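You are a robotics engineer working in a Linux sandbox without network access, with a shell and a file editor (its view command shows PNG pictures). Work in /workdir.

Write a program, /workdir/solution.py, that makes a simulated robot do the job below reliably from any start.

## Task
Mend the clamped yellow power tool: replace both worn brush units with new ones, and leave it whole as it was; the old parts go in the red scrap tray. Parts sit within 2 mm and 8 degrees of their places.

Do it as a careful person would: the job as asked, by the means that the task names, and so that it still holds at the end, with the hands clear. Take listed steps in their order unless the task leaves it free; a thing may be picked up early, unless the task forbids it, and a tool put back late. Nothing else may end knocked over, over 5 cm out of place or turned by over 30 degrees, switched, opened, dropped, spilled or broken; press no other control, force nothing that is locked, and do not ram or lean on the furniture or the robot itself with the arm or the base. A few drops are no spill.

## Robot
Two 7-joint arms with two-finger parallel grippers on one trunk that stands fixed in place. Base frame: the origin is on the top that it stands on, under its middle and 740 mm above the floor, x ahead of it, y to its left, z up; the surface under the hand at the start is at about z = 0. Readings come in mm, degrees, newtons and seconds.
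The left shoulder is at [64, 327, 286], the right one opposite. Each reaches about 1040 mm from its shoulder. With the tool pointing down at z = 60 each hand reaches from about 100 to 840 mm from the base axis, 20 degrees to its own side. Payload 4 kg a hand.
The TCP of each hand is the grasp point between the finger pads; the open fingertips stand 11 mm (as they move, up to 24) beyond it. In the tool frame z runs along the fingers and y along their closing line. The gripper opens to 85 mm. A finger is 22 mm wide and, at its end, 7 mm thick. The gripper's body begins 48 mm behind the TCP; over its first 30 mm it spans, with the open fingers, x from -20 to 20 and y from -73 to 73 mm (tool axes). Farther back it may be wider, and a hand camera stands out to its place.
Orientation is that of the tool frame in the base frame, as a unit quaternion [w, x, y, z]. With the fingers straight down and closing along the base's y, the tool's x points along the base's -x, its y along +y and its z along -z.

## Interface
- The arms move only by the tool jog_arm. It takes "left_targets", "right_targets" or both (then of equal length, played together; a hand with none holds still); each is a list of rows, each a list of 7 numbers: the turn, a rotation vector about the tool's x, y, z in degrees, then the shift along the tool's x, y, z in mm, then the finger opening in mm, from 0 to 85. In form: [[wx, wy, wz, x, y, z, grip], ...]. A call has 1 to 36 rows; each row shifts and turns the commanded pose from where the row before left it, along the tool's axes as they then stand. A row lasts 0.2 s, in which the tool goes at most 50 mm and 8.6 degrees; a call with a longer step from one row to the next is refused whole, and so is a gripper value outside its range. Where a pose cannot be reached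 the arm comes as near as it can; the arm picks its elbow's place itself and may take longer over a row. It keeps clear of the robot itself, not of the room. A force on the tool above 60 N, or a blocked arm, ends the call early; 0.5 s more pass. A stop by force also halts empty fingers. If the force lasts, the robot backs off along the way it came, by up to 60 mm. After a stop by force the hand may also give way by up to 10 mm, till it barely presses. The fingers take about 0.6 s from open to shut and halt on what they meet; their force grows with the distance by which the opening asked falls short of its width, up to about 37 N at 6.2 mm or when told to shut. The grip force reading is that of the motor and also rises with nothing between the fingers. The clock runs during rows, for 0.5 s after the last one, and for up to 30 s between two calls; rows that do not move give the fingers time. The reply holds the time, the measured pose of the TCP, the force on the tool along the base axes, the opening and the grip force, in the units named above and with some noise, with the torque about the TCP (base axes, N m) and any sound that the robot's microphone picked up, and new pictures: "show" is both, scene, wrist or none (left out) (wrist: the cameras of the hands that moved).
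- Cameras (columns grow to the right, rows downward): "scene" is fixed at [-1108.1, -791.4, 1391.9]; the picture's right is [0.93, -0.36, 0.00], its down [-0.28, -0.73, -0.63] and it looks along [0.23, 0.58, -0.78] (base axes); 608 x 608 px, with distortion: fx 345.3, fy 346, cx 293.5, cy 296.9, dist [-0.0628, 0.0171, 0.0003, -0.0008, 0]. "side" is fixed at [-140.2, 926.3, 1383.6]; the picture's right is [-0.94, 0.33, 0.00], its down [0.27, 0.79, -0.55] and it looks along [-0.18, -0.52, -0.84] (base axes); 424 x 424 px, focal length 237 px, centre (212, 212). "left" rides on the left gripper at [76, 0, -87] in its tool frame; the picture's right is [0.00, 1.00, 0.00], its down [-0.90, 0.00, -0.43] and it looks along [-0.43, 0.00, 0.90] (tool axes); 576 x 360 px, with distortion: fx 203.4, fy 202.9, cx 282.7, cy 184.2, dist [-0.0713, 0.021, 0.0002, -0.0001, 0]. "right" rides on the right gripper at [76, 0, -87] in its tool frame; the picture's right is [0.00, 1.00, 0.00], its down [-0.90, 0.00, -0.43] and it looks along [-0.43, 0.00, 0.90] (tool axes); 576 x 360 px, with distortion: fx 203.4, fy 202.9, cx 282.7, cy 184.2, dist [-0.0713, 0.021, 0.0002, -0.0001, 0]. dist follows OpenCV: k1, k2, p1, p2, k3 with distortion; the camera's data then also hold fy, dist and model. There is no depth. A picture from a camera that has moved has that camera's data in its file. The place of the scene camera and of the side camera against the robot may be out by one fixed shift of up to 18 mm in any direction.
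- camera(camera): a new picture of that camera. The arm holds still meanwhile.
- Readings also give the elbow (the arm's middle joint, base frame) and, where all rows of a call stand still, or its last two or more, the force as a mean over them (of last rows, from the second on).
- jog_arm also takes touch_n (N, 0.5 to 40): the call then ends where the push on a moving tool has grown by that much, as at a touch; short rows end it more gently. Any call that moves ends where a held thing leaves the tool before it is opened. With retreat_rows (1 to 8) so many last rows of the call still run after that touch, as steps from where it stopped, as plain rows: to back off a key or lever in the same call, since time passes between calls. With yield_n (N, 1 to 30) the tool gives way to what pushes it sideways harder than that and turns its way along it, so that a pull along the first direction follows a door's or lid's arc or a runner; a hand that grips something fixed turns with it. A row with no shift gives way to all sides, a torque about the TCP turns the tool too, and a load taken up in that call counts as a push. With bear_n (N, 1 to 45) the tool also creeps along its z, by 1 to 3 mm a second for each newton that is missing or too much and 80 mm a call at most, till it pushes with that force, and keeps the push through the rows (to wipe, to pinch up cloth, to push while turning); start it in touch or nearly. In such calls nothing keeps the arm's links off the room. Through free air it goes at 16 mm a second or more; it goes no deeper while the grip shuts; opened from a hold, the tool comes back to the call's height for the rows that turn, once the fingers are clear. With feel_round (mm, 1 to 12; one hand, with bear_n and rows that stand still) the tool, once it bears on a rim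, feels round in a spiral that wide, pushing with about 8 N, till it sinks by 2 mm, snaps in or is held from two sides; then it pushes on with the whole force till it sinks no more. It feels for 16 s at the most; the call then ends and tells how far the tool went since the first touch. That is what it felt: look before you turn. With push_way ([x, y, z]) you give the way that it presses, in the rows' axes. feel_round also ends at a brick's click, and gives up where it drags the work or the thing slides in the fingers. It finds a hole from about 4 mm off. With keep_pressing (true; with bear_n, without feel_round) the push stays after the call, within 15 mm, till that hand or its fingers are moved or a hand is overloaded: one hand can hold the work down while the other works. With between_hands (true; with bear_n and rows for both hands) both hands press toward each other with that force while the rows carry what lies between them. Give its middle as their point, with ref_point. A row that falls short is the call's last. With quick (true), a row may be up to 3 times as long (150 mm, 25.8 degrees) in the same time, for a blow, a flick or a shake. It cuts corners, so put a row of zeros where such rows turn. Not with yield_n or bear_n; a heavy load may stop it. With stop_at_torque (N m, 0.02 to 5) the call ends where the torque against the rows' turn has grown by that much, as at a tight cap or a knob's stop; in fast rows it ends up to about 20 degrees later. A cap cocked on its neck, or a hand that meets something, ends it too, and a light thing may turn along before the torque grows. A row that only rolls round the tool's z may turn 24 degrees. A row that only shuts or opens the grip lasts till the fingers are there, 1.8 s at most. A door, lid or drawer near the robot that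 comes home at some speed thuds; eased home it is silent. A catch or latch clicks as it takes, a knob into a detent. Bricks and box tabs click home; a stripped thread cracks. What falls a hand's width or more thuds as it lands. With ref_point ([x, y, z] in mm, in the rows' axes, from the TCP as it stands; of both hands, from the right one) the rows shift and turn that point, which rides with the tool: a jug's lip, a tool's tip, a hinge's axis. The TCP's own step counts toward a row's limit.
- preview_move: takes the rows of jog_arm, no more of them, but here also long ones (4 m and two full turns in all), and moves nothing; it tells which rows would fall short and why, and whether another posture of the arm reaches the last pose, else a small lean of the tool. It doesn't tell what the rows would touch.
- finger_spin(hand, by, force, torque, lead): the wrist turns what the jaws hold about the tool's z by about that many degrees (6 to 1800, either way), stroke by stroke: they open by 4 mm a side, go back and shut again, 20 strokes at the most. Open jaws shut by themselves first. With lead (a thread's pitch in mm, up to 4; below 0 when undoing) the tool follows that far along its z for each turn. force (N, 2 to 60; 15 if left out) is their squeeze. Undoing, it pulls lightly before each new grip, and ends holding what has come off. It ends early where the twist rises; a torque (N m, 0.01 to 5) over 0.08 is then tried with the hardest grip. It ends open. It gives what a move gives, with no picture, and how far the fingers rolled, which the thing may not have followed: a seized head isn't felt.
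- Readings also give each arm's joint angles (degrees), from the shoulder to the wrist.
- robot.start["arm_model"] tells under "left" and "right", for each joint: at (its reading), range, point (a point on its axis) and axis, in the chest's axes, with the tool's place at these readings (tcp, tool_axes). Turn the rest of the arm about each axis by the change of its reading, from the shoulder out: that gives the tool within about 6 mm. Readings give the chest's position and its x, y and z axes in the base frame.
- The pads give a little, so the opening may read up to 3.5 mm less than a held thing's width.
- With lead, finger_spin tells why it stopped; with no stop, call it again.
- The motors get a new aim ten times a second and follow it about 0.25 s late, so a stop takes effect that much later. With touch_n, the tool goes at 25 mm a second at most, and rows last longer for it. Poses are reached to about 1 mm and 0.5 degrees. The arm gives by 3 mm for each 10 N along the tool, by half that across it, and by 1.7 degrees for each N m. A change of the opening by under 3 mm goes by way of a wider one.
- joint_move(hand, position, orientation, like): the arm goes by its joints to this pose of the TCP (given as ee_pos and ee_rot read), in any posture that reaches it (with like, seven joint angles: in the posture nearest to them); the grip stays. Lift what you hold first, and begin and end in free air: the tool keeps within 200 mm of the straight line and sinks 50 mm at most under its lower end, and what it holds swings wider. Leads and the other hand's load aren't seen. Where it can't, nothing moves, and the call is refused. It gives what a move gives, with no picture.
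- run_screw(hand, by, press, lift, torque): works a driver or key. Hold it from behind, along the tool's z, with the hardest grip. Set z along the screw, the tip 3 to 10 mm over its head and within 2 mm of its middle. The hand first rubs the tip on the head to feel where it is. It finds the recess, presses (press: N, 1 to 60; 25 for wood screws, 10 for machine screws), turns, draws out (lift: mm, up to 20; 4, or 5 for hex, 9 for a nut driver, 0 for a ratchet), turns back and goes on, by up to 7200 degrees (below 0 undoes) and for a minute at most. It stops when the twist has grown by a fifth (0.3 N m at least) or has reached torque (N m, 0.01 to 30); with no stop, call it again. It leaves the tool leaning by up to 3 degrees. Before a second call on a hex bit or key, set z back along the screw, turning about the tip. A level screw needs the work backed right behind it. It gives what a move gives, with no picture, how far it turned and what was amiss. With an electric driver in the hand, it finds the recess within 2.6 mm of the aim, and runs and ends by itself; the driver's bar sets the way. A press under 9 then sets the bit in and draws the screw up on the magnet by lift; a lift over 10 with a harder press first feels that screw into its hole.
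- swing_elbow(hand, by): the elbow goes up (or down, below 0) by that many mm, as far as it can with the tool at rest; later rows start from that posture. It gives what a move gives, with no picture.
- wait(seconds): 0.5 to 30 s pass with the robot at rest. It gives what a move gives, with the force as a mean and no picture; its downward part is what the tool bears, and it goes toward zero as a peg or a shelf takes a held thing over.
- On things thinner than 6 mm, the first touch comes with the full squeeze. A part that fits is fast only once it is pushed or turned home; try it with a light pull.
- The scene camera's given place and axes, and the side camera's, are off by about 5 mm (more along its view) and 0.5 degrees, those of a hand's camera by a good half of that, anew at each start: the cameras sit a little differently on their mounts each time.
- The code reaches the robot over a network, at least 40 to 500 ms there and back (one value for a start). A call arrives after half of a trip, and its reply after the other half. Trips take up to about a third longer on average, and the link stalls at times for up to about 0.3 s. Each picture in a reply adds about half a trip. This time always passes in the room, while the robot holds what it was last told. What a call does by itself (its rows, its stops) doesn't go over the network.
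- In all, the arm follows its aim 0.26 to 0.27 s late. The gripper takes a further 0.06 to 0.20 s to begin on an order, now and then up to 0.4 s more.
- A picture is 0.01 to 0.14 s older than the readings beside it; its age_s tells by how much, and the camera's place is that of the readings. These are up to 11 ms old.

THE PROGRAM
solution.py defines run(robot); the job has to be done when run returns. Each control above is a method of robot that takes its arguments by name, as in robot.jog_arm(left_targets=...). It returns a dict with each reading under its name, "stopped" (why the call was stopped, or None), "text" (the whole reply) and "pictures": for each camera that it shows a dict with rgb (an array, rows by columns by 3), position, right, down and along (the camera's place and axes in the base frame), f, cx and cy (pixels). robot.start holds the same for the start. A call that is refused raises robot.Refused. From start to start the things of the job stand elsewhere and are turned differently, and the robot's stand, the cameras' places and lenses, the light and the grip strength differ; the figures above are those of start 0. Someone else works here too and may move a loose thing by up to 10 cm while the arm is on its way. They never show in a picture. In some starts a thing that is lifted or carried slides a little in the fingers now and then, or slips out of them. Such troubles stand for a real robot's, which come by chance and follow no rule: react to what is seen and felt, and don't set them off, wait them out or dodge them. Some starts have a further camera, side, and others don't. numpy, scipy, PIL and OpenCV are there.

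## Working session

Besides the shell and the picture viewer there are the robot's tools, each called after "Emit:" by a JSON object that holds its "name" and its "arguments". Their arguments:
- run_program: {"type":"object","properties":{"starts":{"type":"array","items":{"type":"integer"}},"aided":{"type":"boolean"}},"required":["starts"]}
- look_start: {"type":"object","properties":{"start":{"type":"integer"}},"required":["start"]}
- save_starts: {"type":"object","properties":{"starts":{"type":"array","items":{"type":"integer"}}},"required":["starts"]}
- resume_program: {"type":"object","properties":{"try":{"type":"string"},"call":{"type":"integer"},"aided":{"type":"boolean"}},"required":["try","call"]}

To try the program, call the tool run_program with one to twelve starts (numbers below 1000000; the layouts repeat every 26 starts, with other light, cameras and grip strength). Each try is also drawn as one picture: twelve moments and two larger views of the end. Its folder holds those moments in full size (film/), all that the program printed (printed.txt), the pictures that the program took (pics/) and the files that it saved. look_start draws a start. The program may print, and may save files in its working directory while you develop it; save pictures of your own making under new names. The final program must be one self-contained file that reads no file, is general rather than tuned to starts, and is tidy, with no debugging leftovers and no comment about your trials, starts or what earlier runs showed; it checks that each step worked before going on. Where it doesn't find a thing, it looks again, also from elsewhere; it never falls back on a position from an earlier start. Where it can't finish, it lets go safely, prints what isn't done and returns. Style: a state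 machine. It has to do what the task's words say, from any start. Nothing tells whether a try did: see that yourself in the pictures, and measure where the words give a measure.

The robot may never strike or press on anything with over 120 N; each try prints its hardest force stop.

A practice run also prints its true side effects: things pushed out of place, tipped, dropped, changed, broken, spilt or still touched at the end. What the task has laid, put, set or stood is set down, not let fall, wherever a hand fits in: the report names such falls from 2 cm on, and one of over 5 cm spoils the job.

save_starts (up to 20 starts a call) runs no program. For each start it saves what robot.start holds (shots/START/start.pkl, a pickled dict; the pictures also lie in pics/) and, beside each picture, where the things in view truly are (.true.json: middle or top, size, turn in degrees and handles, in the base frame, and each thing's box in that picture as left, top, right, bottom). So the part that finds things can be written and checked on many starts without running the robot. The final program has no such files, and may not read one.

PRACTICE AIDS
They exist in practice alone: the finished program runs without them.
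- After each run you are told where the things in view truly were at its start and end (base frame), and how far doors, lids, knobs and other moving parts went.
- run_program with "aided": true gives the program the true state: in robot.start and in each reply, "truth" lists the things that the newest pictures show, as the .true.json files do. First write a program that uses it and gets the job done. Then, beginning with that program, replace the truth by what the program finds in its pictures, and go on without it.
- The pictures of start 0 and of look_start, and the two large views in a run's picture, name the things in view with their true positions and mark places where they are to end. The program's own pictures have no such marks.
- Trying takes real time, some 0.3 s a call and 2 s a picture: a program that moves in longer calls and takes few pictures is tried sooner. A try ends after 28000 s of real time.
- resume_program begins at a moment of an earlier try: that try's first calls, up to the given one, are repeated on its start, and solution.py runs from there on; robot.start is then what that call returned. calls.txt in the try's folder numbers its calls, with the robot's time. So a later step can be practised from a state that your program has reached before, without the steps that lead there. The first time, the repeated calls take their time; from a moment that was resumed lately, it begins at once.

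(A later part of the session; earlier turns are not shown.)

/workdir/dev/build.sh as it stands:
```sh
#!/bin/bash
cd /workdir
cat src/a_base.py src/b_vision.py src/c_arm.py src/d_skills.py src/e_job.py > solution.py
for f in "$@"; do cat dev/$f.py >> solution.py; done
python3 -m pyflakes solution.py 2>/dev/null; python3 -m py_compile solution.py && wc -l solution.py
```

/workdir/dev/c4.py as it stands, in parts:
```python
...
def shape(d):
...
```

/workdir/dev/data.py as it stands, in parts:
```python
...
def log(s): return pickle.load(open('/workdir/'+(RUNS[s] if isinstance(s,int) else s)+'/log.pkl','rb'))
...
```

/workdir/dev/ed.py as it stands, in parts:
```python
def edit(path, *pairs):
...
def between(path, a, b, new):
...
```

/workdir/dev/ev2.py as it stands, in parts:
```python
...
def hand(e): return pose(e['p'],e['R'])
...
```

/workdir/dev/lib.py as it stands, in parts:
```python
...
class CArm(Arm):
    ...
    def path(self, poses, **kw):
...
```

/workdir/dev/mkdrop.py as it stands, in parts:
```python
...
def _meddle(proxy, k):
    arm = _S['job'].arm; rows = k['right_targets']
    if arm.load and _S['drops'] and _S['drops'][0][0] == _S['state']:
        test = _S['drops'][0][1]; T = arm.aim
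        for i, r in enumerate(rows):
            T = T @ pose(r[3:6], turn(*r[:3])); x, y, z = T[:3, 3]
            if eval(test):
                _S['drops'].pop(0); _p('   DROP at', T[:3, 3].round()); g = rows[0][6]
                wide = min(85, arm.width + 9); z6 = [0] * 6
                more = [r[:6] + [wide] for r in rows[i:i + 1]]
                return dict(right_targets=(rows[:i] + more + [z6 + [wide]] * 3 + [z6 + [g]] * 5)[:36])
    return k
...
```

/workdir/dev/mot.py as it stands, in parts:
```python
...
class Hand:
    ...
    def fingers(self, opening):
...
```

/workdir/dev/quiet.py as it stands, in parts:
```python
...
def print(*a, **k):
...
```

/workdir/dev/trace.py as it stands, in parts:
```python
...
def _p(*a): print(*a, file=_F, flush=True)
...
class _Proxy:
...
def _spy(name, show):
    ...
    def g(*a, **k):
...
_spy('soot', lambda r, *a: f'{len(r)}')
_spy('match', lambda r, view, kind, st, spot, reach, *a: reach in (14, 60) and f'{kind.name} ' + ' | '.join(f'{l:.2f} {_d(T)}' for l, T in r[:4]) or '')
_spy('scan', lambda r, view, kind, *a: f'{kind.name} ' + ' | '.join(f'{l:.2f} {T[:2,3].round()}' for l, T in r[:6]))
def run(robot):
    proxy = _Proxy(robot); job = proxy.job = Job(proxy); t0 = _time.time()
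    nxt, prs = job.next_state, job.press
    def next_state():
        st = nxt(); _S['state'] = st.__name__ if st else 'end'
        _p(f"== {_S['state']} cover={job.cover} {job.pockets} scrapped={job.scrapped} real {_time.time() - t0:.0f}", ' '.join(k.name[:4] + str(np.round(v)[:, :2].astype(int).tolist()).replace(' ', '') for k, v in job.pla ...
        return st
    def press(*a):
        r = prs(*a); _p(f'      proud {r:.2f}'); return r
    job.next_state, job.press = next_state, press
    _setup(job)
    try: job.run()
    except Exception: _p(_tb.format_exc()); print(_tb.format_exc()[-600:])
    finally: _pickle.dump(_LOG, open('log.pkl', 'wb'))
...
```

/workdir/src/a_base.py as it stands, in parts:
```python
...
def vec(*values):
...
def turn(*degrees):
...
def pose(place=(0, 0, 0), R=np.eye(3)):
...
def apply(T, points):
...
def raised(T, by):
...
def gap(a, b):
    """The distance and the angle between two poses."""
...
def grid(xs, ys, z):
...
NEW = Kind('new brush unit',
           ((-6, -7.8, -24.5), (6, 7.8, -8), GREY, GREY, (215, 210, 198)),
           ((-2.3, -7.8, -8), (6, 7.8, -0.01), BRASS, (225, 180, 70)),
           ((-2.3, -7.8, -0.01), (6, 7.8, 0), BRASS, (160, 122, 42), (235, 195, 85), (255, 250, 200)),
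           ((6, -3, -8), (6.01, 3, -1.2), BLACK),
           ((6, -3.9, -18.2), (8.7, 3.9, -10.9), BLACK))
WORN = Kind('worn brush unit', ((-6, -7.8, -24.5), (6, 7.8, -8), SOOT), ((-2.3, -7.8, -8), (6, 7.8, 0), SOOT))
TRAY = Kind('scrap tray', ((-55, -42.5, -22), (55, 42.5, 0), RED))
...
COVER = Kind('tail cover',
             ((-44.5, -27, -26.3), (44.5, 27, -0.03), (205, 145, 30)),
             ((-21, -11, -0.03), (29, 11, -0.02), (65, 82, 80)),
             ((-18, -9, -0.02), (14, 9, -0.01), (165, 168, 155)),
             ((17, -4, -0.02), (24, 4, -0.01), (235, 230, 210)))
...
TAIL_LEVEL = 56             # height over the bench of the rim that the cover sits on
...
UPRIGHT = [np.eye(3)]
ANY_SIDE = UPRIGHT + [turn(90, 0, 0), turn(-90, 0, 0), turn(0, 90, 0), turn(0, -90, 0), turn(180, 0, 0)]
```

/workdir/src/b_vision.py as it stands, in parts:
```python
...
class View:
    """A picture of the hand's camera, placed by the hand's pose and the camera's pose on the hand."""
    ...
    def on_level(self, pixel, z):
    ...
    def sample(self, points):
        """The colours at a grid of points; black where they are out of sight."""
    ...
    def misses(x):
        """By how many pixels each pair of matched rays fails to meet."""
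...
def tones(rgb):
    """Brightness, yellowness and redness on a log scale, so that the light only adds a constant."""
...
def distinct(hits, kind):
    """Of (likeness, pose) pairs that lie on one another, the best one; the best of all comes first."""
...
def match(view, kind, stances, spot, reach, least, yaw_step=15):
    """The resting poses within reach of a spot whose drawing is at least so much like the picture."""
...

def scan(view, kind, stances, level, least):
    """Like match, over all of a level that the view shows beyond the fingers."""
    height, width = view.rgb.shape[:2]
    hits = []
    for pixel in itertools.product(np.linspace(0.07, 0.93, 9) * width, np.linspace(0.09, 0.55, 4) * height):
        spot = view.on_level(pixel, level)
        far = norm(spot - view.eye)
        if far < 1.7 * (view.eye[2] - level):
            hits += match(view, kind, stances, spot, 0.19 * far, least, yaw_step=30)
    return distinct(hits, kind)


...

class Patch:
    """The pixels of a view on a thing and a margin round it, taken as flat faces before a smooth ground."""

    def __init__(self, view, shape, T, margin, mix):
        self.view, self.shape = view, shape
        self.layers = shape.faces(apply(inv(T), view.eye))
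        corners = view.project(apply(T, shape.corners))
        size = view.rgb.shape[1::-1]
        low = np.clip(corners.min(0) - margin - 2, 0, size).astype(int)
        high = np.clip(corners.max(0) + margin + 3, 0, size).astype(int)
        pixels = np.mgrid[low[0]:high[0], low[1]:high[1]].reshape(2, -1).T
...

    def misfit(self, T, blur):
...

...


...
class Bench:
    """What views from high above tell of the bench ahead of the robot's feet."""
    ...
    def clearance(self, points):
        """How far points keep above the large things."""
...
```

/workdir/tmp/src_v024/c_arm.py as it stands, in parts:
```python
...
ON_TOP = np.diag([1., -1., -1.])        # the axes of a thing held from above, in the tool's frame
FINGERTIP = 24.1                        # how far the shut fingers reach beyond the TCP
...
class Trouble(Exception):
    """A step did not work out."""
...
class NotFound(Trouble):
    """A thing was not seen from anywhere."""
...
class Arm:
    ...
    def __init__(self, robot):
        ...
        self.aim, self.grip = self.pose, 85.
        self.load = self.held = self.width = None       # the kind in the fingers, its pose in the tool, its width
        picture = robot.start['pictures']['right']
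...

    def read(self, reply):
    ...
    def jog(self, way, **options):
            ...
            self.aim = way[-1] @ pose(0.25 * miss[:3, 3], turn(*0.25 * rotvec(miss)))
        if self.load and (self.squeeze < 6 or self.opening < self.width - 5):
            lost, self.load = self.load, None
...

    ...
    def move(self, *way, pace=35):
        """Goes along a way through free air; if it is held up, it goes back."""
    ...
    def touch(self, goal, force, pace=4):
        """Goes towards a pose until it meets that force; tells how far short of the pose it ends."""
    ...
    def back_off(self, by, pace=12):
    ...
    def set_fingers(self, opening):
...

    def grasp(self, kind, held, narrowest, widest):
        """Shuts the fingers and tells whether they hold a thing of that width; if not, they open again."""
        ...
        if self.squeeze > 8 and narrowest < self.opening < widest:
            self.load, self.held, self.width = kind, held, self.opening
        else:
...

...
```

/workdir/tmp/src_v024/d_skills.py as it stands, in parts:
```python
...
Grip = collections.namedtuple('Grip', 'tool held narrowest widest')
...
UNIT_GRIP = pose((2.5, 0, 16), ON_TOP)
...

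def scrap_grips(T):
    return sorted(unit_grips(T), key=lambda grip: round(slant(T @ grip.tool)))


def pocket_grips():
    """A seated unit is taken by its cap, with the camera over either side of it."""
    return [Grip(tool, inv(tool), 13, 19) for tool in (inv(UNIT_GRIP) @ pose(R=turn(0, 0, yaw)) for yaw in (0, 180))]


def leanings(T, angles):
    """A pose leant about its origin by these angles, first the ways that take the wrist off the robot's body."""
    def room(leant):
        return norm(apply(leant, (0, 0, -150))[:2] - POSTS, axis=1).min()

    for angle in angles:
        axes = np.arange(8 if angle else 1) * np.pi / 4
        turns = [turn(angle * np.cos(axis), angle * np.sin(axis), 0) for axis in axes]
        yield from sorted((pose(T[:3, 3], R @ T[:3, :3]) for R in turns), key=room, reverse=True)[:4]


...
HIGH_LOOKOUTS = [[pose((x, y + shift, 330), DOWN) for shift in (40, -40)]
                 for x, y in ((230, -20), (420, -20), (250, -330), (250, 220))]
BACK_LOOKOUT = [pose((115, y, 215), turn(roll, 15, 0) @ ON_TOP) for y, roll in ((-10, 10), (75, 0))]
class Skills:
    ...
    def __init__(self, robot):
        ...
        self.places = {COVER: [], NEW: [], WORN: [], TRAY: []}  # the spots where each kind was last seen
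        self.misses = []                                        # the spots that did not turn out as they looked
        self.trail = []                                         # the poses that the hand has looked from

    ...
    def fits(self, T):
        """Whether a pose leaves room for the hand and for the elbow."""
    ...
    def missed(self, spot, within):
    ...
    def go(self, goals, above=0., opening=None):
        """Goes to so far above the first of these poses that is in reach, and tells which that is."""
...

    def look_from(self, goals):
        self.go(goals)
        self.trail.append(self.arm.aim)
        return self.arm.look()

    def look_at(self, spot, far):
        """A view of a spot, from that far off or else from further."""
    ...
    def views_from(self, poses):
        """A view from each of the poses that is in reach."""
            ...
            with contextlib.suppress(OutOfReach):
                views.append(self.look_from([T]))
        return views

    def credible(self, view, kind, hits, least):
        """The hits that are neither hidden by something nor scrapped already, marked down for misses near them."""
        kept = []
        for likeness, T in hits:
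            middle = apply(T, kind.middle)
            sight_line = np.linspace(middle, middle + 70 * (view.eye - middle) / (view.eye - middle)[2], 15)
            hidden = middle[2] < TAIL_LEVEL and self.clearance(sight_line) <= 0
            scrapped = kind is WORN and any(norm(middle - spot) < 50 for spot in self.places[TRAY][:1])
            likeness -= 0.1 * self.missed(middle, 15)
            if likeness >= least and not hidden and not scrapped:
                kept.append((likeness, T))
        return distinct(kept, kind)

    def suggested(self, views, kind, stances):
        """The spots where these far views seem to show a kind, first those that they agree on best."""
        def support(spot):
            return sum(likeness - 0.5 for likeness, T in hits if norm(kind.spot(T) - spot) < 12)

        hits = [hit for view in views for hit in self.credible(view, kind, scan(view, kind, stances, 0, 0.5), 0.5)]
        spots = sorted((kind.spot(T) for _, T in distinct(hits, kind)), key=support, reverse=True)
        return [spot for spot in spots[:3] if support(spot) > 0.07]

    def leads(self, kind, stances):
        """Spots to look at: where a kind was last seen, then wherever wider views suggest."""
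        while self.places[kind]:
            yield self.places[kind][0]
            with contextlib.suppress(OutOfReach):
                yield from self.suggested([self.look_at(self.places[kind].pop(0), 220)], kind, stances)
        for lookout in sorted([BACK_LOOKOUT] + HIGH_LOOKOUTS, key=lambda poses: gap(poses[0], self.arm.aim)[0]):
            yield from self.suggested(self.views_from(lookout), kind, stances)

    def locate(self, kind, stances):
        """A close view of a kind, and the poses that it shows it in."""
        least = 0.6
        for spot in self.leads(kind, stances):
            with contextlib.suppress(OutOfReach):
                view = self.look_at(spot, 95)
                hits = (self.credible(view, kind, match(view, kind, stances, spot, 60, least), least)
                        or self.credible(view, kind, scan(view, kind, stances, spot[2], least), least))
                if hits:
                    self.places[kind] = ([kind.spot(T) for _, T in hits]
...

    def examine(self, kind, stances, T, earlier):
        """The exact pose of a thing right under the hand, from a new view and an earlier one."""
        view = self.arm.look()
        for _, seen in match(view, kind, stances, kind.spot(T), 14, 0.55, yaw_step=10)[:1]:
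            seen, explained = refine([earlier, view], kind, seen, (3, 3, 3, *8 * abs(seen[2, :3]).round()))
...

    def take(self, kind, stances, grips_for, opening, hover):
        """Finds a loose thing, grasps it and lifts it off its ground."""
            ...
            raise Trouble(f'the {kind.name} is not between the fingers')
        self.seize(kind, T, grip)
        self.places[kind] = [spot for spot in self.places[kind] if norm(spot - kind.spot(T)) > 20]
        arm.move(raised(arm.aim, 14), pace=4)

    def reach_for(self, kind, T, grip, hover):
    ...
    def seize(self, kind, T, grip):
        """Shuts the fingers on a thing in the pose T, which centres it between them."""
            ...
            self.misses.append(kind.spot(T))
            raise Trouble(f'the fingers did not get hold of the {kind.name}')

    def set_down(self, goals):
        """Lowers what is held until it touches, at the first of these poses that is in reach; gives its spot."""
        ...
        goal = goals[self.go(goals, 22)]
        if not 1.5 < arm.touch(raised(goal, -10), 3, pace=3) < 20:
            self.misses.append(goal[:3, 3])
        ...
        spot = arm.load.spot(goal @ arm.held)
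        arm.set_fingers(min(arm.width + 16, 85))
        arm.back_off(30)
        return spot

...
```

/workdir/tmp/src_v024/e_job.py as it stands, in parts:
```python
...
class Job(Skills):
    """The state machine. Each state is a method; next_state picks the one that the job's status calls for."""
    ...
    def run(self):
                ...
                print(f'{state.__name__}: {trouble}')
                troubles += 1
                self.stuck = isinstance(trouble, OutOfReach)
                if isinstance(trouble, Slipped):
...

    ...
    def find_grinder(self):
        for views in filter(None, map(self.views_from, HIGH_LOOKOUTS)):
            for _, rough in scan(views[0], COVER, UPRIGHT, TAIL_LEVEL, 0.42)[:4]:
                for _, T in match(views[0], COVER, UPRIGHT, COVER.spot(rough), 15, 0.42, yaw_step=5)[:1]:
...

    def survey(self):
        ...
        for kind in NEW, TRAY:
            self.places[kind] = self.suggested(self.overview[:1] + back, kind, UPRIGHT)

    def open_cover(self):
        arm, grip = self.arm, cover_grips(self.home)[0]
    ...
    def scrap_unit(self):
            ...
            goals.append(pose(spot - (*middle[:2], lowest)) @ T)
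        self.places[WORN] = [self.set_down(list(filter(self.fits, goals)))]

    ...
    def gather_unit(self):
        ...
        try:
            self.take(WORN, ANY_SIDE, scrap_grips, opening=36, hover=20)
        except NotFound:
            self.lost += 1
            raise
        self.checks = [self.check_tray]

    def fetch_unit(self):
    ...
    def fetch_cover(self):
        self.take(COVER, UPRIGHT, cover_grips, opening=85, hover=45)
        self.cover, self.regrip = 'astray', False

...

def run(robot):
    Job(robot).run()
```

```bash
cd /workdir; awk '/DROP/{f=1} f' runs/024_start22/log.txt | sed 's/| new[^|]*//g; s/| worn[^|]*//g; s/| red[^|]*//' | cut -c1-170 | grep -E "look|touch_n': 4|==|fit" | head -40; cat > /tmp/t8.py <<'E'
exec(open('/workdir/dev/ev2.py').read())
L=log('runs/024_start22'); idx=[i for i,e in enumerate(L) if e['tag']=='fetch_cover']
cv2.imwrite('/workdir/tmp/t8.png',np.vstack([np.hstack([L[i]['pic']['rgb'] for i in idx[a:a+2]]) for a in (0,10)])[...,::-1])
E
python3 /tmp/t8.py
```

```text
== fetch_cover cover=astray ['worn', 'worn'] scrapped=0 real 115 tail[[179,-54],[179,-54]] new [[-4,198],[-4,154]] scra[[31,-211]]
   look 10 | tail [303.0, -61.0, 12.0] y-15.0 t0 
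   look 11 | tail [303.0, -61.0, 12.0] y-15.0 t0 
   look 12 | tail [303.0, -61.0, 12.0] y-15.0 t0 
   look 13 | tail [303.0, -61.0, 12.0] y-15.0 t0 
      fit 2v [301.7 -60.5  26.4] yaw 165.4 z[0. 0. 1.] q 0.94 moved [-1.1 -1.4  0.1]
   #68 t112 n13 {'touch_n': 4} [300.9 -60.6  36. ] yaw 165.2 z[-0. -0. -1.] f [0.9, -0.1, -0.3] open 84.7 0.1 stopped in row 10 (right hand): the forc 
== fetch_cover cover=astray ['worn', 'worn'] scrapped=0 real 150 tail[[300,-61],[179,-54]] new [[-4,198],[-4,154]] scra[[31,-211]]
   look 14 | tail [303.0, -61.0, 12.0] y-15.0 t0 
   look 15 | tail [303.0, -61.0, 12.0] y-15.0 t0 
      fit 2v [301.6 -60.4  26.3] yaw 165.4 z[0. 0. 1.] q 0.95 moved [-1.5 -0.4 -0. ]
   #80 t130 n13 {'touch_n': 4} [302.  -60.4  34.1] yaw 165.5 z[ 0.  0. -1.] f [0.0, 0.3, 0.4] open 84.7 0.1 stopped in row 11 (right hand): the forc 
== fetch_cover cover=astray ['worn', 'worn'] scrapped=0 real 169 tail[[304,-62],[179,-54]] new [[-4,198],[-4,154]] scra[[31,-211]]
   look 16 | tail [303.0, -61.0, 12.0] y-15.0 t0 
   look 17 | tail [303.0, -61.0, 12.0] y-15.0 t0 
      fit 2v [301.4 -60.5  26.3] yaw 165.5 z[0. 0. 1.] q 0.95 moved [-0.8 -1.4 -0. ]
   #92 t147 n13 {'touch_n': 4} [301.1 -59.7  30.6] yaw 165.3 z[ 0.01  0.   -1.  ] f [-0.6, 0.8, 0.7] open 84.7 0.2 stopped in row 12 (right hand): the forc 
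== fetch_cover cover=astray ['worn', 'worn'] scrapped=0 real 186 tail[[300,-61],[179,-54]] new [[-4,198],[-4,154]] scra[[31,-211]]
   look 18 | tail [303.0, -61.0, 12.0] y-15.0 t0 
   look 19 | tail [303.0, -61.0, 12.0] y-15.0 t0 
      fit 2v [301.4 -60.5  26.9] yaw 165.5 z[0. 0. 1.] q 0.95 moved [-0.9 -1.3  0.6]
   #104 t165 n13 {'touch_n': 4} [300.4 -59.9  26.2] yaw 165.7 z[ 0. -0. -1.] f [-0.6, -0.1, 0.8] open 84.7 0.3 stopped in row 13 (right hand): the forc 
== fetch_cover cover=astray ['worn', 'worn'] scrapped=0 real 203 tail[[300,-61],[179,-54]] new [[-4,198],[-4,154]] scra[[31,-211]]
   look 20 | tail [303.0, -61.0, 12.0] y-15.0 t0 
   look 21 | tail [303.0, -61.0, 12.0] y-15.0 t0 
      fit 2v [301.3 -60.6  26.2] yaw 165.4 z[0. 0. 1.] q 0.95 moved [-0.8 -1.2 -0.1]
   #116 t183 n13 {'touch_n': 4} [301.2 -60.9  27.5] yaw 165.3 z[-0. -0. -1.] f [0.1, 0.1, 0.0] open 84.7 0.1 stopped in row 13 (right hand): the forc 
== fetch_cover cover=astray ['worn', 'worn'] scrapped=0 real 219 tail[[300,-61],[179,-54]] new [[-4,198],[-4,154]] scra[[31,-211]]
   look 22 | tail [303.0, -61.0, 12.0] y-15.0 t0 
   look 23 | tail [303.0, -61.0, 12.0] y-15.0 t0 
      fit 2v [301.5 -60.4  26.3] yaw 165.3 z[0. 0. 1.] q 0.94 moved [-0.9 -1.4 -0. ]
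   #128 t201 n13 {'touch_n': 4} [301.4 -60.   24.3] yaw 165.5 z[-0.  0. -1.] f [-1.1, 0.0, -0.6] open 84.7 0.0 stopped in row 13 (right hand): the forc 
   look 24 | tail [303.0, -61.0, 12.0] y-15.0 t0 
      fit 1v [301.7 -60.6  26.3] yaw 165.5 z[0. 0. 1.] q 0.90 moved [-0.2  0.1  0. ]
== set_aside cover=astray ['worn', 'worn'] scrapped=0 real 241 tail[[179,-54]] new [[-4,198],[-4,154]] scra[[31,-211]]
== check_pockets cover=parked ['worn', 'worn'] scrapped=0 real 257 tail[[318,-348],[179,-54]] new [[-4,198],[-4,154]] scra[[31,-211]]
   look 25 | tail [318.0, -349.0, 12.0] y0.0 t0 
== pull_unit cover=parked ['worn', 'worn'] scrapped=0 real 264 tail[[318,-348],[179,-54]] new [[-4,198],[-4,154]] scra[[31,-211]]
   #149 t240 n6 {'touch_n': 4} [171.7  17.2  86.7] yaw 180.0 z[ 0.  0. -1.] f [0.3, 0.7, -0.8] open 30.5 0.1  
== scrap_unit cover=parked ['empty', 'worn'] scrapped=0 real 279 tail[[318,-348],[179,-54]] new [[-4,198],[-4,154]] scra[[31,-211]]
```

View /workdir/tmp/t8.png

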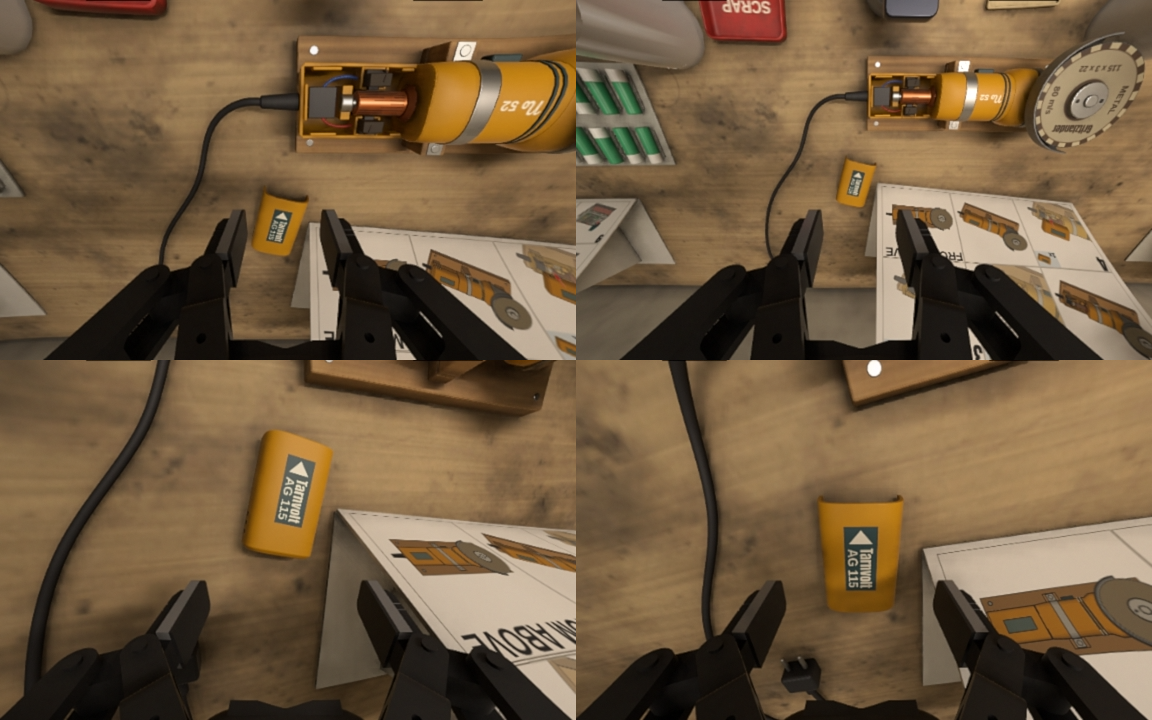

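```bash
cd /workdir; cat > /tmp/e30.py <<'E'
import sys; sys.path.insert(0,'/workdir/dev')
from ed import *
between('src/b_vision.py','def scan(view','class Patch:','''def scan(view, kind, level, least):
    """Like match, for a thing that stands upright anywhere on a level that the view shows beyond the fingers."""
    height, width = view.rgb.shape[:2]
    hits = []
    for pixel in itertools.product(np.linspace(0.07, 0.93, 9) * width, np.linspace(0.09, 0.55, 4) * height):
        spot = view.on_level(pixel, level)
        far = norm(spot - view.eye)
        if far < 1.7 * (view.eye[2] - level):
            hits += match(view, kind, UPRIGHT, spot, 0.19 * far, least, yaw_step=30)
    return distinct(hits, kind)


def changes(before, now, kind):
    """The spots of about a kind's size in which two views from one place show the bench differently."""
    cell = 2
    spots = grid(np.arange(-100, 520, cell), np.arange(-620, 480, cell), 6)
    old, new = before.sample(spots), now.sample(spots)
    in_sight = cv2.erode(np.uint8(old.any(-1) & new.any(-1)), np.ones((13, 13), np.uint8))
    unlike = norm(cv2.GaussianBlur(tones(new) - tones(old), None, 1.2), axis=-1) > 0.18
    _, _, stats, middles = cv2.connectedComponentsWithStats(
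        cv2.morphologyEx(in_sight * unlike, cv2.MORPH_OPEN, np.ones((3, 3), np.uint8)))
    sizes = stats[:, cv2.CC_STAT_AREA] * cell ** 2 / np.prod(np.sort(np.ptp(kind.corners, axis=0))[1:])
    return [vec(*spots[0, 0, :2] + cell * middle[::-1], 0) for middle in middles[(0.2 < sizes) & (sizes < 4)]]


''')
edit('src/c_arm.py',
"self.load = self.held = self.width = None       # the kind in the fingers, its pose in the tool, its width",
"self.load = self.held = self.narrowest = None   # the kind in the fingers, its pose in the tool, its least width",
"self.opening < self.width - 5","self.opening < self.narrowest - 1.5",
"self.load, self.held, self.width = kind, held, self.opening","self.load, self.held, self.narrowest = kind, held, narrowest",
'''    def grasp(self''','''    def let_go(self):
        self.set_fingers(min(self.opening + 16, 85))
        self.back_off(30)

    def grasp(self''')
between('src/c_arm.py','def scrap_grips(T)','def leanings(','''def scrap_grips(T):
    """Ways to pick up a worn unit however it lies; the pads square it as they shut."""
    heading = np.degrees(np.arctan2(*T[1::-1, np.argmin(abs(T[2, :3]) + (0.1, 0.1, 0))]))
    grips = []
    for lean, yaw in itertools.product((0, -18, 18, -35, 35), (0, 180, 90, 270, 45, 135, 225, 315)):
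        tip = WORN.spot(T) + (0, 0, 1.5 + 11 * abs(np.sin(np.radians(lean))))
        tool = inv(T) @ pose(tip, turn(0, 0, heading + yaw) @ turn(0, lean, 0) @ ON_TOP) @ pose((0, 0, -FINGERTIP))
        grips.append(Grip(tool, inv(tool), 9.5, 30))
    return grips


def pocket_grips():
    """A seated unit is taken by its cap, with the camera over either side of it."""
    return [Grip(tool, inv(tool), 11, 19) for tool in (inv(UNIT_GRIP) @ pose(R=turn(0, 0, yaw)) for yaw in (0, 180))]


''')
edit('src/d_skills.py',
'''        self.misses = []  ''','''        self.untouched = []                                     # views from lookouts before anything was moved
        self.misses = []  ''',
'''    def look_from(self, goals):
        self.go(goals)
''','''    def look_from(self, goals, opening=None):
        self.go(goals, opening=opening)
''',
"views.append(self.look_from([T]))","views.append(self.look_from([T], None if self.arm.load else 85))")
between('src/d_skills.py','    def credible(','    def examine(','''    def credible(self, view, kind, hits, least):
        """The hits that are neither hidden nor part of something else, marked down for misses near them."""
        others = [spot for other in (TRAY, COVER) if other is not kind for spot in self.places[other][:1]]
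        kept = []
        for likeness, T in hits:
            middle = apply(T, kind.middle)
            sight_line = np.linspace(middle, middle + 70 * (view.eye - middle) / (view.eye - middle)[2], 15)
            hidden = middle[2] < TAIL_LEVEL and self.clearance(sight_line) <= 0
            likeness -= 0.1 * self.missed(middle, 15)
            if likeness >= least and not hidden and all(norm(middle - spot) > 52 for spot in others):
                kept.append((likeness, T))
        return distinct(kept, kind)

    def suggested(self, views, kind, stances):
        """The spots where far views seem to show a kind, first those that they agree on best.

        From afar, what is dark or has fallen over can be told from the bench's marks only by its being new there.
        """
        def support(spot):
            return sum(likeness - 0.5 for likeness, T in hits if norm(kind.spot(T) - spot) < 12)

        hits = []
        for view in views:
            seen = [] if kind is WORN else scan(view, kind, 0, 0.5)
            for before in self.untouched:
                if max(gap(before.hand, view.hand)) < 5:
                    seen += [(likeness + 0.2, T) for spot in changes(before, view, kind)
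                             for likeness, T in match(view, kind, stances, spot, 15, 0.3, yaw_step=30)]
            hits += self.credible(view, kind, seen, 0.5)
        spots = sorted((kind.spot(T) for _, T in distinct(hits, kind)), key=support, reverse=True)
        return [spot for spot in spots[:3] if support(spot) > 0.07]

    def leads(self, kind, stances):
        """Spots to look at: where a kind was last seen, then wherever wider views suggest."""
        while self.places[kind]:
            yield self.places[kind][0]
            last = self.places[kind].pop(0)
            if kind is not WORN:
                with contextlib.suppress(OutOfReach):
                    yield from self.suggested([self.look_at(last, 220)], kind, stances)
        for lookout in [HIGH_LOOKOUTS[0], BACK_LOOKOUT] + ([] if kind is WORN else HIGH_LOOKOUTS[1:]):
            yield from self.suggested(self.views_from(lookout), kind, stances)

    def locate(self, kind, stances):
        """A close view of a kind, and the poses that it shows it in: clearly near a lead, or fairly right at it."""
        for spot in self.leads(kind, stances):
            with contextlib.suppress(OutOfReach):
                view = self.look_at(spot, 95)
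                for reach, least in (20 if kind is WORN else 60, 0.6), (12, 0.48):
                    if hits := self.credible(view, kind, match(view, kind, stances, spot, reach, least), least):
                        self.places[kind] = ([kind.spot(T) for _, T in hits]
                                             + [old for old in self.places[kind] if norm(old - spot) > reach])
                        return view, [T for _, T in hits]
        raise NotFound(f'no {kind.name} is to be seen')

''')
edit('src/d_skills.py',
"kind.spot(T), 14, 0.55, yaw_step=10)","kind.spot(T), 14, 0.48, yaw_step=10)",
'''        self.seize(kind, T, grip)
        self.places[kind] = [spot for spot in self.places[kind] if norm(spot - kind.spot(T)) > 20]
        arm.move(raised(arm.aim, 14), pace=4)
''','''        self.seize(kind, T, grip)
        arm.move(raised(arm.aim, 14), pace=4)
''',
'''            raise Trouble(f'the fingers did not get hold of the {kind.name}')
''','''            raise Trouble(f'the fingers did not get hold of the {kind.name}')
        self.places[kind] = [spot for spot in self.places[kind] if norm(spot - kind.spot(T)) > 20]
''',
"arm.touch(raised(goal, -10), 3, pace=3) < 20","arm.touch(raised(goal, -22), 3, pace=3) < 32",
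'''        arm.set_fingers(min(arm.width + 16, 85))
        arm.back_off(30)
''','''        arm.let_go()
''')
edit('src/e_job.py',
"                troubles += 1\n","                troubles += 4 if isinstance(trouble, NotFound) else 1\n",
"scan(views[0], COVER, UPRIGHT, TAIL_LEVEL, 0.42)","scan(views[0], COVER, TAIL_LEVEL, 0.42)",
'''            self.places[kind] = self.suggested(self.overview[:1] + back, kind, UPRIGHT)
''','''            self.places[kind] = self.suggested(self.overview[:1] + back, kind, UPRIGHT)
        self.untouched = self.overview + back
''',
"self.places[WORN] = [self.set_down(list(filter(self.fits, goals)))]","self.set_down(list(filter(self.fits, goals)))",
'''            self.take(WORN, ANY_SIDE, scrap_grips, opening=36, hover=20)
        except NotFound:
            self.lost += 1
            raise
        self.checks = [self.check_tray]
''','''            _, (T, *_) = self.locate(WORN, ANY_SIDE)
        except NotFound:
            self.lost += 1
            raise
        self.misses.append(WORN.spot(T))
        grips = [grip for grip in scrap_grips(T) if self.fits(T @ grip.tool)]
        grip = grips[self.go([T @ grip.tool for grip in grips], 20, opening=42)]
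        self.reach_for(WORN, T, grip, 20)
        self.seize(WORN, T, grip)
        self.checks = [self.check_tray]
        self.arm.move(raised(self.arm.aim, 14), pace=4)
''',
"cover_grips, opening=85, hover=45","cover_grips, opening=72, hover=45",
'''                arm.set_fingers(min(arm.width + 16, 85))
                arm.back_off(30)
''','''                arm.let_go()
''')
edit('dev/mkdrop.py',"arm.width + 9","arm.opening + 9")
edit('dev/trace.py',"reach in (14, 60)","reach in (12, 14, 20, 60)",
"def run(robot):","_spy('changes', lambda r, a, b, kind: f'{kind.name} ' + ' '.join(str(s[:2].round()) for s in r))\ndef run(robot):",
"    job.next_state, job.press = next_state, press\n","""    sug = job.suggested
    def suggested(*a):
        r = sug(*a); _p('      suggested', a[1].name, *[s[:2].round() for s in r]); return r
    job.next_state, job.press, job.suggested = next_state, press, suggested
""")
E
python3 /tmp/e30.py && dev/build.sh && cat > /tmp/t9.py <<'E'
exec(open('/workdir/dev/ev2.py').read())
class R:
    def __init__(s,e): 
        p=e['pic']; q=np.roll(Rotation.from_matrix(e['R']).as_quat(),1)
        s.start=dict(right_ee_pos=e['p'],right_ee_rot=q,right_opening=85,right_grasp_force=0,pictures={'right':p}); s.Refused=KeyError
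for s in (1,12,17,19,25,3):
    L=log(f'runs/024_start{s}'); mount=L[-1]['mount']
    ref=[e for e in L if e['tag'] in('find_grinder','survey')]; used=set()
    J=Job(R(L[0])); J.home=pose((151,5.7,82.4),turn(0,0,90)); V=lambda e: View(e['pic'],hand(e),mount)
    J.untouched=[V(e) for e in ref if e['p'][2]>200]; J.bench=Bench(J.untouched[:2],J.home)
    J.places[TRAY]=[vec(31,-210,0)]; J.places[COVER]=[vec(318,-324,0)]
    vs=[]
    for i,e in enumerate(L[len(ref):]):
        for j,r in enumerate(ref):
            if max(gap(hand(e),hand(r)))<3 and j not in used and e['p'][2]>200:
                used.add(j); vs.append((j,V(e),[(t['name'][:4],t['centre']) for t in e['truth'] if t.get('tilt',0)>30 and 'plug' not in t['name']]))
    for grp in ([x for x in vs if x[0]<2],[x for x in vs if x[0]>=2]):
        if grp:
            for kind in NEW,WORN:
                t=time.time(); print(s,[g[0] for g in grp],grp[-1][2],kind.name[:4],[p[:2].round() for p in J.suggested([g[1] for g in grp],kind,ANY_SIDE)],round(time.time()-t))
E
python3 /tmp/t9.py
```

```text
Traceback (most recent call last):
  File "/tmp/e30.py", line 39, in <module>
    between('src/c_arm.py','def scrap_grips(T)','def leanings(','''def scrap_grips(T):
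    ~~~~~~~^^^^^^^^^^^^^^^^^^^^^^^^^^^^^^^^^^^^^^^^^^^^^^^^^^^^^^^^^^^^^^^^^^^^^^^^^^^
  File "/workdir/dev/ed.py", line 9, in between
    assert s.count(a)==1,(s.count(a),a)
           ^^^^^^^^^^^^^
AssertionError: (0, 'def scrap_grips(T)')
python3.13: can't open file '/tmp/t9.py': [Errno 2] No such file or directory
```

```bash
cd /workdir; python3 - <<'E'
s=open('/tmp/e30.py').read()
i=s.index("between('src/b_vision.py'"); j=s.index("between('src/c_arm.py','def scrap_grips")
s=s[:i]+s[j:].replace("between('src/c_arm.py','def scrap_grips","between('src/d_skills.py','def scrap_grips")
open('/tmp/e31.py','w').write(s)
E
python3 /tmp/e31.py && dev/build.sh; cat > /tmp/t9.py <<'E'
exec(open('/workdir/dev/ev2.py').read())
class R:
    def __init__(s,e): 
        p=e['pic']; q=np.roll(Rotation.from_matrix(e['R']).as_quat(),1)
        s.start=dict(right_ee_pos=e['p'],right_ee_rot=q,right_opening=85,right_grasp_force=0,pictures={'right':p}); s.Refused=KeyError
for s in (1,12,17,19,25,3):
    L=log(f'runs/024_start{s}'); mount=L[-1]['mount']
    ref=[e for e in L if e['tag'] in('find_grinder','survey')]; used=set()
    J=Job(R(L[0])); J.home=pose((151,5.7,82.4),turn(0,0,90)); V=lambda e: View(e['pic'],hand(e),mount)
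    J.untouched=[V(e) for e in ref if e['p'][2]>200]; J.bench=Bench(J.untouched[:2],J.home)
    J.places[TRAY]=[vec(31,-210,0)]; J.places[COVER]=[vec(318,-324,0)]
    vs=[]
    for i,e in enumerate(L[len(ref):]):
        for j,r in enumerate(ref):
            if max(gap(hand(e),hand(r)))<3 and j not in used and e['p'][2]>200:
                used.add(j); vs.append((j,V(e),[(t['name'][:4],t['centre']) for t in e['truth'] if t.get('tilt',0)>30 and 'plug' not in t['name']]))
    for grp in ([x for x in vs if x[0]<2],[x for x in vs if x[0]>=2]):
        if grp:
            for kind in NEW,WORN:
                t=time.time(); print(s,[g[0] for g in grp],grp[-1][2],kind.name[:4],[p[:2].round() for p in J.suggested([g[1] for g in grp],kind,ANY_SIDE)],round(time.time()-t))
E
python3 /tmp/t9.py
```

```text
1160 solution.py
1 [0, 1] [('new ', [71.0, 113.0, 7.0])] new  [array([ 70., 112.]), array([ 423., -162.])] 12
1 [0, 1] [('new ', [71.0, 113.0, 7.0])] worn [array([ 429., -162.]), array([ 450., -166.])] 1
1 [7, 8] [('new ', [71.0, 113.0, 7.0])] new  [array([ -6., -12.]), array([ 83., 477.]), array([ 69., 113.])] 14
1 [7, 8] [('new ', [71.0, 113.0, 7.0])] worn [] 1
12 [0, 1] [('new ', [206.0, -103.0, 8.0])] new  [array([ 207., -103.]), array([ 274., -291.])] 11
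12 [0, 1] [('new ', [206.0, -103.0, 8.0])] worn [] 1
12 [7, 8] [('new ', [206.0, -103.0, 8.0])] new  [array([ 207., -103.]), array([-72.,  30.])] 12
12 [7, 8] [('new ', [206.0, -103.0, 8.0])] worn [] 1
19 [7, 8] [] new  [array([  3., 209.]), array([ 19., 171.]), array([-87., -26.])] 11
19 [7, 8] [] worn [array([-101.,  -74.]), array([-92., 137.]), array([-107.,  100.])] 1
25 [0, 1] [('tail', [252.0, -55.0, 12.0])] new  [array([ 364., -402.])] 10
25 [0, 1] [('tail', [252.0, -55.0, 12.0])] worn [array([ 505., -260.]), array([ 526., -276.])] 0
25 [7, 8] [('tail', [252.0, -55.0, 12.0])] new  [] 12
25 [7, 8] [('tail', [252.0, -55.0, 12.0])] worn [] 1
```

```bash
cd /workdir; sed -i 's/norm(middle - spot) > 52 for/norm(middle - spot) > 56 for/' src/d_skills.py; python3 dev/mkdrop.py "{1:[('seat_unit','y<110')], 12:[('seat_unit','y<60')], 13:[('seat_unit','y<30 and z<125')], 17:[('scrap_unit','y<-30')], 19:[('scrap_unit','z>135')], 3:[('scrap_unit','y<-175')]}"; dev/build.sh trace drop
```

```text
1239 solution.py
```

Emit:
{"name": "run_program", "arguments": {"starts": [1,12,13,17,19,3], "aided": true}}

```text
start 1: the program ran to its end; ended at 463 s after 353 calls; force stops 0; side effects: none; picture: runs/026_start1/film.png
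truly, at the start (base frame, mm): tail cover middle [151.0, 5.0, 68.0], turned -90.0 degrees; scrap tray top [31.0, -210.0, 4.0], turned -93.0 degrees; grinder leaflet middle [439.0, 181.0, 133.0], turned -102.0 degrees; loose mains plug middle [427.0, -160.0, 12.0], turned -90.0 degrees; black mains lead middle [377.0, -194.0, 8.0]; stator middle [208.0, 645.0, 33.0], turned -90.0 degrees
truly, at the end (base frame, mm): new brush unit middle [25.0, 166.0, 17.0], turned -78.0 degrees; new brush unit middle [83.0, 16.0, 8.0], turned -140.0 degrees; tail cover middle [320.0, -326.0, 12.0], turned -90.0 degrees; worn brush unit middle [53.0, -214.0, 17.0], turned -93.0 degrees; worn brush unit middle [21.0, -214.0, 17.0], turned 82.0 degrees; scrap tray top [31.0, -210.0, 4.0], turned -93.0 degrees; grinder leaflet middle [439.0, 181.0, 133.0], turned -102.0 degrees; black mains lead middle [377.0, -194.0, 8.0]; loose mains plug middle [427.0, -160.0, 12.0], turned -90.0 degrees; spares tray middle [22.0, 187.0, 4.0], turned -74.0 degrees; red scrap tray middle [31.0, -210.0, 11.0], turned -93.0 degrees; stator middle [208.0, 645.0, 33.0], turned -90.0 degrees
seat_unit: the new brush unit has left the fingers
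fetch_unit: the place is out of reach
fetch_unit: the place is out of reach
fetch_unit: the place is out of reach
fetch_unit: the place is out of reach
fetch_unit: the place is out of reach
fetch_unit: the place is out of reach
fetch_unit: the place is out of reach
fetch_unit: the place is out of reach
fetch_unit: the place is out of reach
fetch_unit: the place is out of reach
fetch_unit: the place is out of reach
fetch_unit: the place is out of reach
Not done: 2 new unit(s) not seated; the cover is not shut

start 12: the program ran to its end; ended at 647 s after 518 calls; force stops 1, the hardest at 90 N; side effects: none; picture: runs/026_start12/film.png
truly, at the start (base frame, mm): tail cover middle [151.0, 5.0, 68.0], turned -90.0 degrees; scrap tray top [31.0, -210.0, 4.0], turned -93.0 degrees; grinder leaflet middle [430.0, 238.0, 133.0], turned -107.0 degrees; loose mains plug middle [427.0, -160.0, 12.0], turned -90.0 degrees; black mains lead middle [377.0, -194.0, 8.0]
truly, at the end (base frame, mm): new brush unit middle [168.0, 17.0, 59.0], turned -90.0 degrees; new brush unit middle [340.0, -277.0, 7.0], turned -83.0 degrees; tail cover middle [316.0, -325.0, 12.0], turned -180.0 degrees; worn brush unit middle [51.0, -216.0, 17.0], turned -93.0 degrees; worn brush unit middle [21.0, -214.0, 17.0], turned 94.0 degrees; scrap tray top [31.0, -210.0, 4.0], turned -93.0 degrees; grinder leaflet middle [431.0, 240.0, 133.0], turned -107.0 degrees; black mains lead middle [377.0, -194.0, 8.0]; loose mains plug middle [427.0, -160.0, 12.0], turned -90.0 degrees; spares tray middle [16.0, 175.0, 4.0], turned -103.0 degrees; red scrap tray middle [31.0, -210.0, 11.0], turned -93.0 degrees
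seat_unit: the new brush unit has left the fingers
fetch_unit: the place is out of reach
fetch_unit: the place is out of reach
fetch_unit: the place is out of reach
fetch_unit: the place is out of reach
fetch_unit: the place is out of reach
fetch_unit: the place is out of reach
fetch_unit: the place is out of reach
fetch_unit: the place is out of reach
fetch_unit: the place is out of reach
fetch_unit: the place is out of reach
fetch_unit: the place is out of reach
fetch_unit: the place is out of reach
Not done: 1 new unit(s) not seated; the cover is not shut

start 13: the program ran to its end; ended at 386 s after 238 calls; force stops 0; side effects: none; picture: runs/026_start13/film.png
truly, at the start (base frame, mm): tail cover middle [151.0, 5.0, 68.0], turned -90.0 degrees; scrap tray top [31.0, -210.0, 4.0], turned -93.0 degrees; grinder leaflet middle [406.0, 200.0, 133.0], turned -102.0 degrees; loose mains plug middle [427.0, -160.0, 12.0], turned -90.0 degrees; black mains lead middle [377.0, -194.0, 8.0]
truly, at the end (base frame, mm): tail cover middle [151.0, 5.0, 68.0], turned -90.0 degrees; worn brush unit middle [51.0, -217.0, 17.0], turned -93.0 degrees; worn brush unit middle [18.0, -220.0, 17.0], turned 78.0 degrees; scrap tray top [31.0, -210.0, 4.0], turned -93.0 degrees; grinder leaflet middle [406.0, 200.0, 133.0], turned -102.0 degrees; spares tray middle [17.0, 137.0, 4.0], turned -94.0 degrees; black mains lead middle [377.0, -194.0, 8.0]; loose mains plug middle [427.0, -160.0, 12.0], turned -90.0 degrees; red scrap tray middle [31.0, -210.0, 11.0], turned -93.0 degrees
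seat_unit: the new brush unit has left the fingers
Done: both brush units are new, the worn ones are in the scrap tray and the cover is shut.

start 17: the program ran to its end; ended at 480 s after 266 calls; force stops 0; side effects: none; picture: runs/026_start17/film.png
truly, at the start (base frame, mm): tail cover middle [151.0, 5.0, 68.0], turned -90.0 degrees; scrap tray top [31.0, -210.0, 4.0], turned -93.0 degrees; loose mains plug middle [427.0, -160.0, 12.0], turned -90.0 degrees; grinder leaflet middle [368.0, 242.0, 133.0], turned -90.0 degrees; black mains lead middle [377.0, -194.0, 8.0]; stator middle [208.0, 645.0, 33.0], turned -90.0 degrees; motor leaflet middle [435.0, 830.0, 133.0], turned -90.0 degrees
truly, at the end (base frame, mm): tail cover middle [151.0, 5.0, 68.0], turned -90.0 degrees; worn brush unit middle [52.0, -204.0, 11.0], turned 43.0 degrees; worn brush unit middle [28.0, -208.0, 14.0], turned 106.0 degrees; scrap tray top [31.0, -201.0, 4.0], turned -93.0 degrees; grinder leaflet middle [368.0, 242.0, 133.0], turned -90.0 degrees; black mains lead middle [377.0, -194.0, 8.0]; loose mains plug middle [427.0, -160.0, 12.0], turned -90.0 degrees; spares tray middle [26.0, 178.0, 4.0], turned -93.0 degrees; stator middle [208.0, 645.0, 33.0], turned -90.0 degrees; motor leaflet middle [435.0, 830.0, 133.0], turned -90.0 degrees; red scrap tray middle [31.0, -201.0, 11.0], turned -93.0 degrees
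scrap_unit: the worn brush unit has left the fingers
Done: both brush units are new, the worn ones are in the scrap tray and the cover is shut.

start 19: the program ran to its end; ended at 432 s after 266 calls; force stops 0; side effects: worn unit was dropped, not set down; picture: runs/026_start19/film.png
truly, at the start (base frame, mm): tail cover middle [151.0, 5.0, 68.0], turned -90.0 degrees; scrap tray top [31.0, -210.0, 4.0], turned -93.0 degrees; grinder leaflet middle [359.0, 122.0, 133.0], turned -91.0 degrees; loose mains plug middle [427.0, -160.0, 12.0], turned -90.0 degrees; black mains lead middle [377.0, -194.0, 8.0]
truly, at the end (base frame, mm): tail cover middle [151.0, 5.0, 68.0], turned -90.0 degrees; worn brush unit middle [242.0, 40.0, 8.0], turned 86.0 degrees; worn brush unit middle [53.0, -217.0, 17.0], turned 86.0 degrees; scrap tray top [31.0, -210.0, 4.0], turned -93.0 degrees; grinder leaflet middle [359.0, 122.0, 133.0], turned -91.0 degrees; black mains lead middle [377.0, -194.0, 8.0]; loose mains plug middle [427.0, -160.0, 12.0], turned -90.0 degrees; spares tray middle [15.0, 191.0, 4.0], turned -63.0 degrees; red scrap tray middle [31.0, -210.0, 11.0], turned -93.0 degrees
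scrap_unit: the worn brush unit has left the fingers
gather_unit: no worn brush unit is to be seen
fetch_cover: the tail cover is not where it was seen
Not done: 1 worn unit(s) not in the scrap tray

start 3: the program ran to its end; ended at 427 s after 269 calls; force stops 0; side effects: none; picture: runs/026_start3/film.png
truly, at the start (base frame, mm): tail cover middle [151.0, 5.0, 68.0], turned -90.0 degrees; scrap tray top [31.0, -210.0, 4.0], turned -93.0 degrees; grinder leaflet middle [472.0, 106.0, 133.0], turned -97.0 degrees; loose mains plug middle [427.0, -160.0, 12.0], turned -90.0 degrees; black mains lead middle [377.0, -194.0, 8.0]
truly, at the end (base frame, mm): tail cover middle [151.0, 5.0, 68.0], turned -90.0 degrees; worn brush unit middle [36.0, -221.0, 11.0], turned 91.0 degrees; worn brush unit middle [14.0, -216.0, 18.0], turned 87.0 degrees; scrap tray top [31.0, -210.0, 4.0], turned -93.0 degrees; grinder leaflet middle [472.0, 106.0, 133.0], turned -97.0 degrees; black mains lead middle [377.0, -194.0, 8.0]; loose mains plug middle [427.0, -160.0, 12.0], turned -90.0 degrees; spares tray middle [23.0, 178.0, 4.0], turned -85.0 degrees; red scrap tray middle [31.0, -210.0, 11.0], turned -93.0 degrees
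scrap_unit: the worn brush unit has left the fingers
Done: both brush units are new, the worn ones are in the scrap tray and the cover is shut.
```

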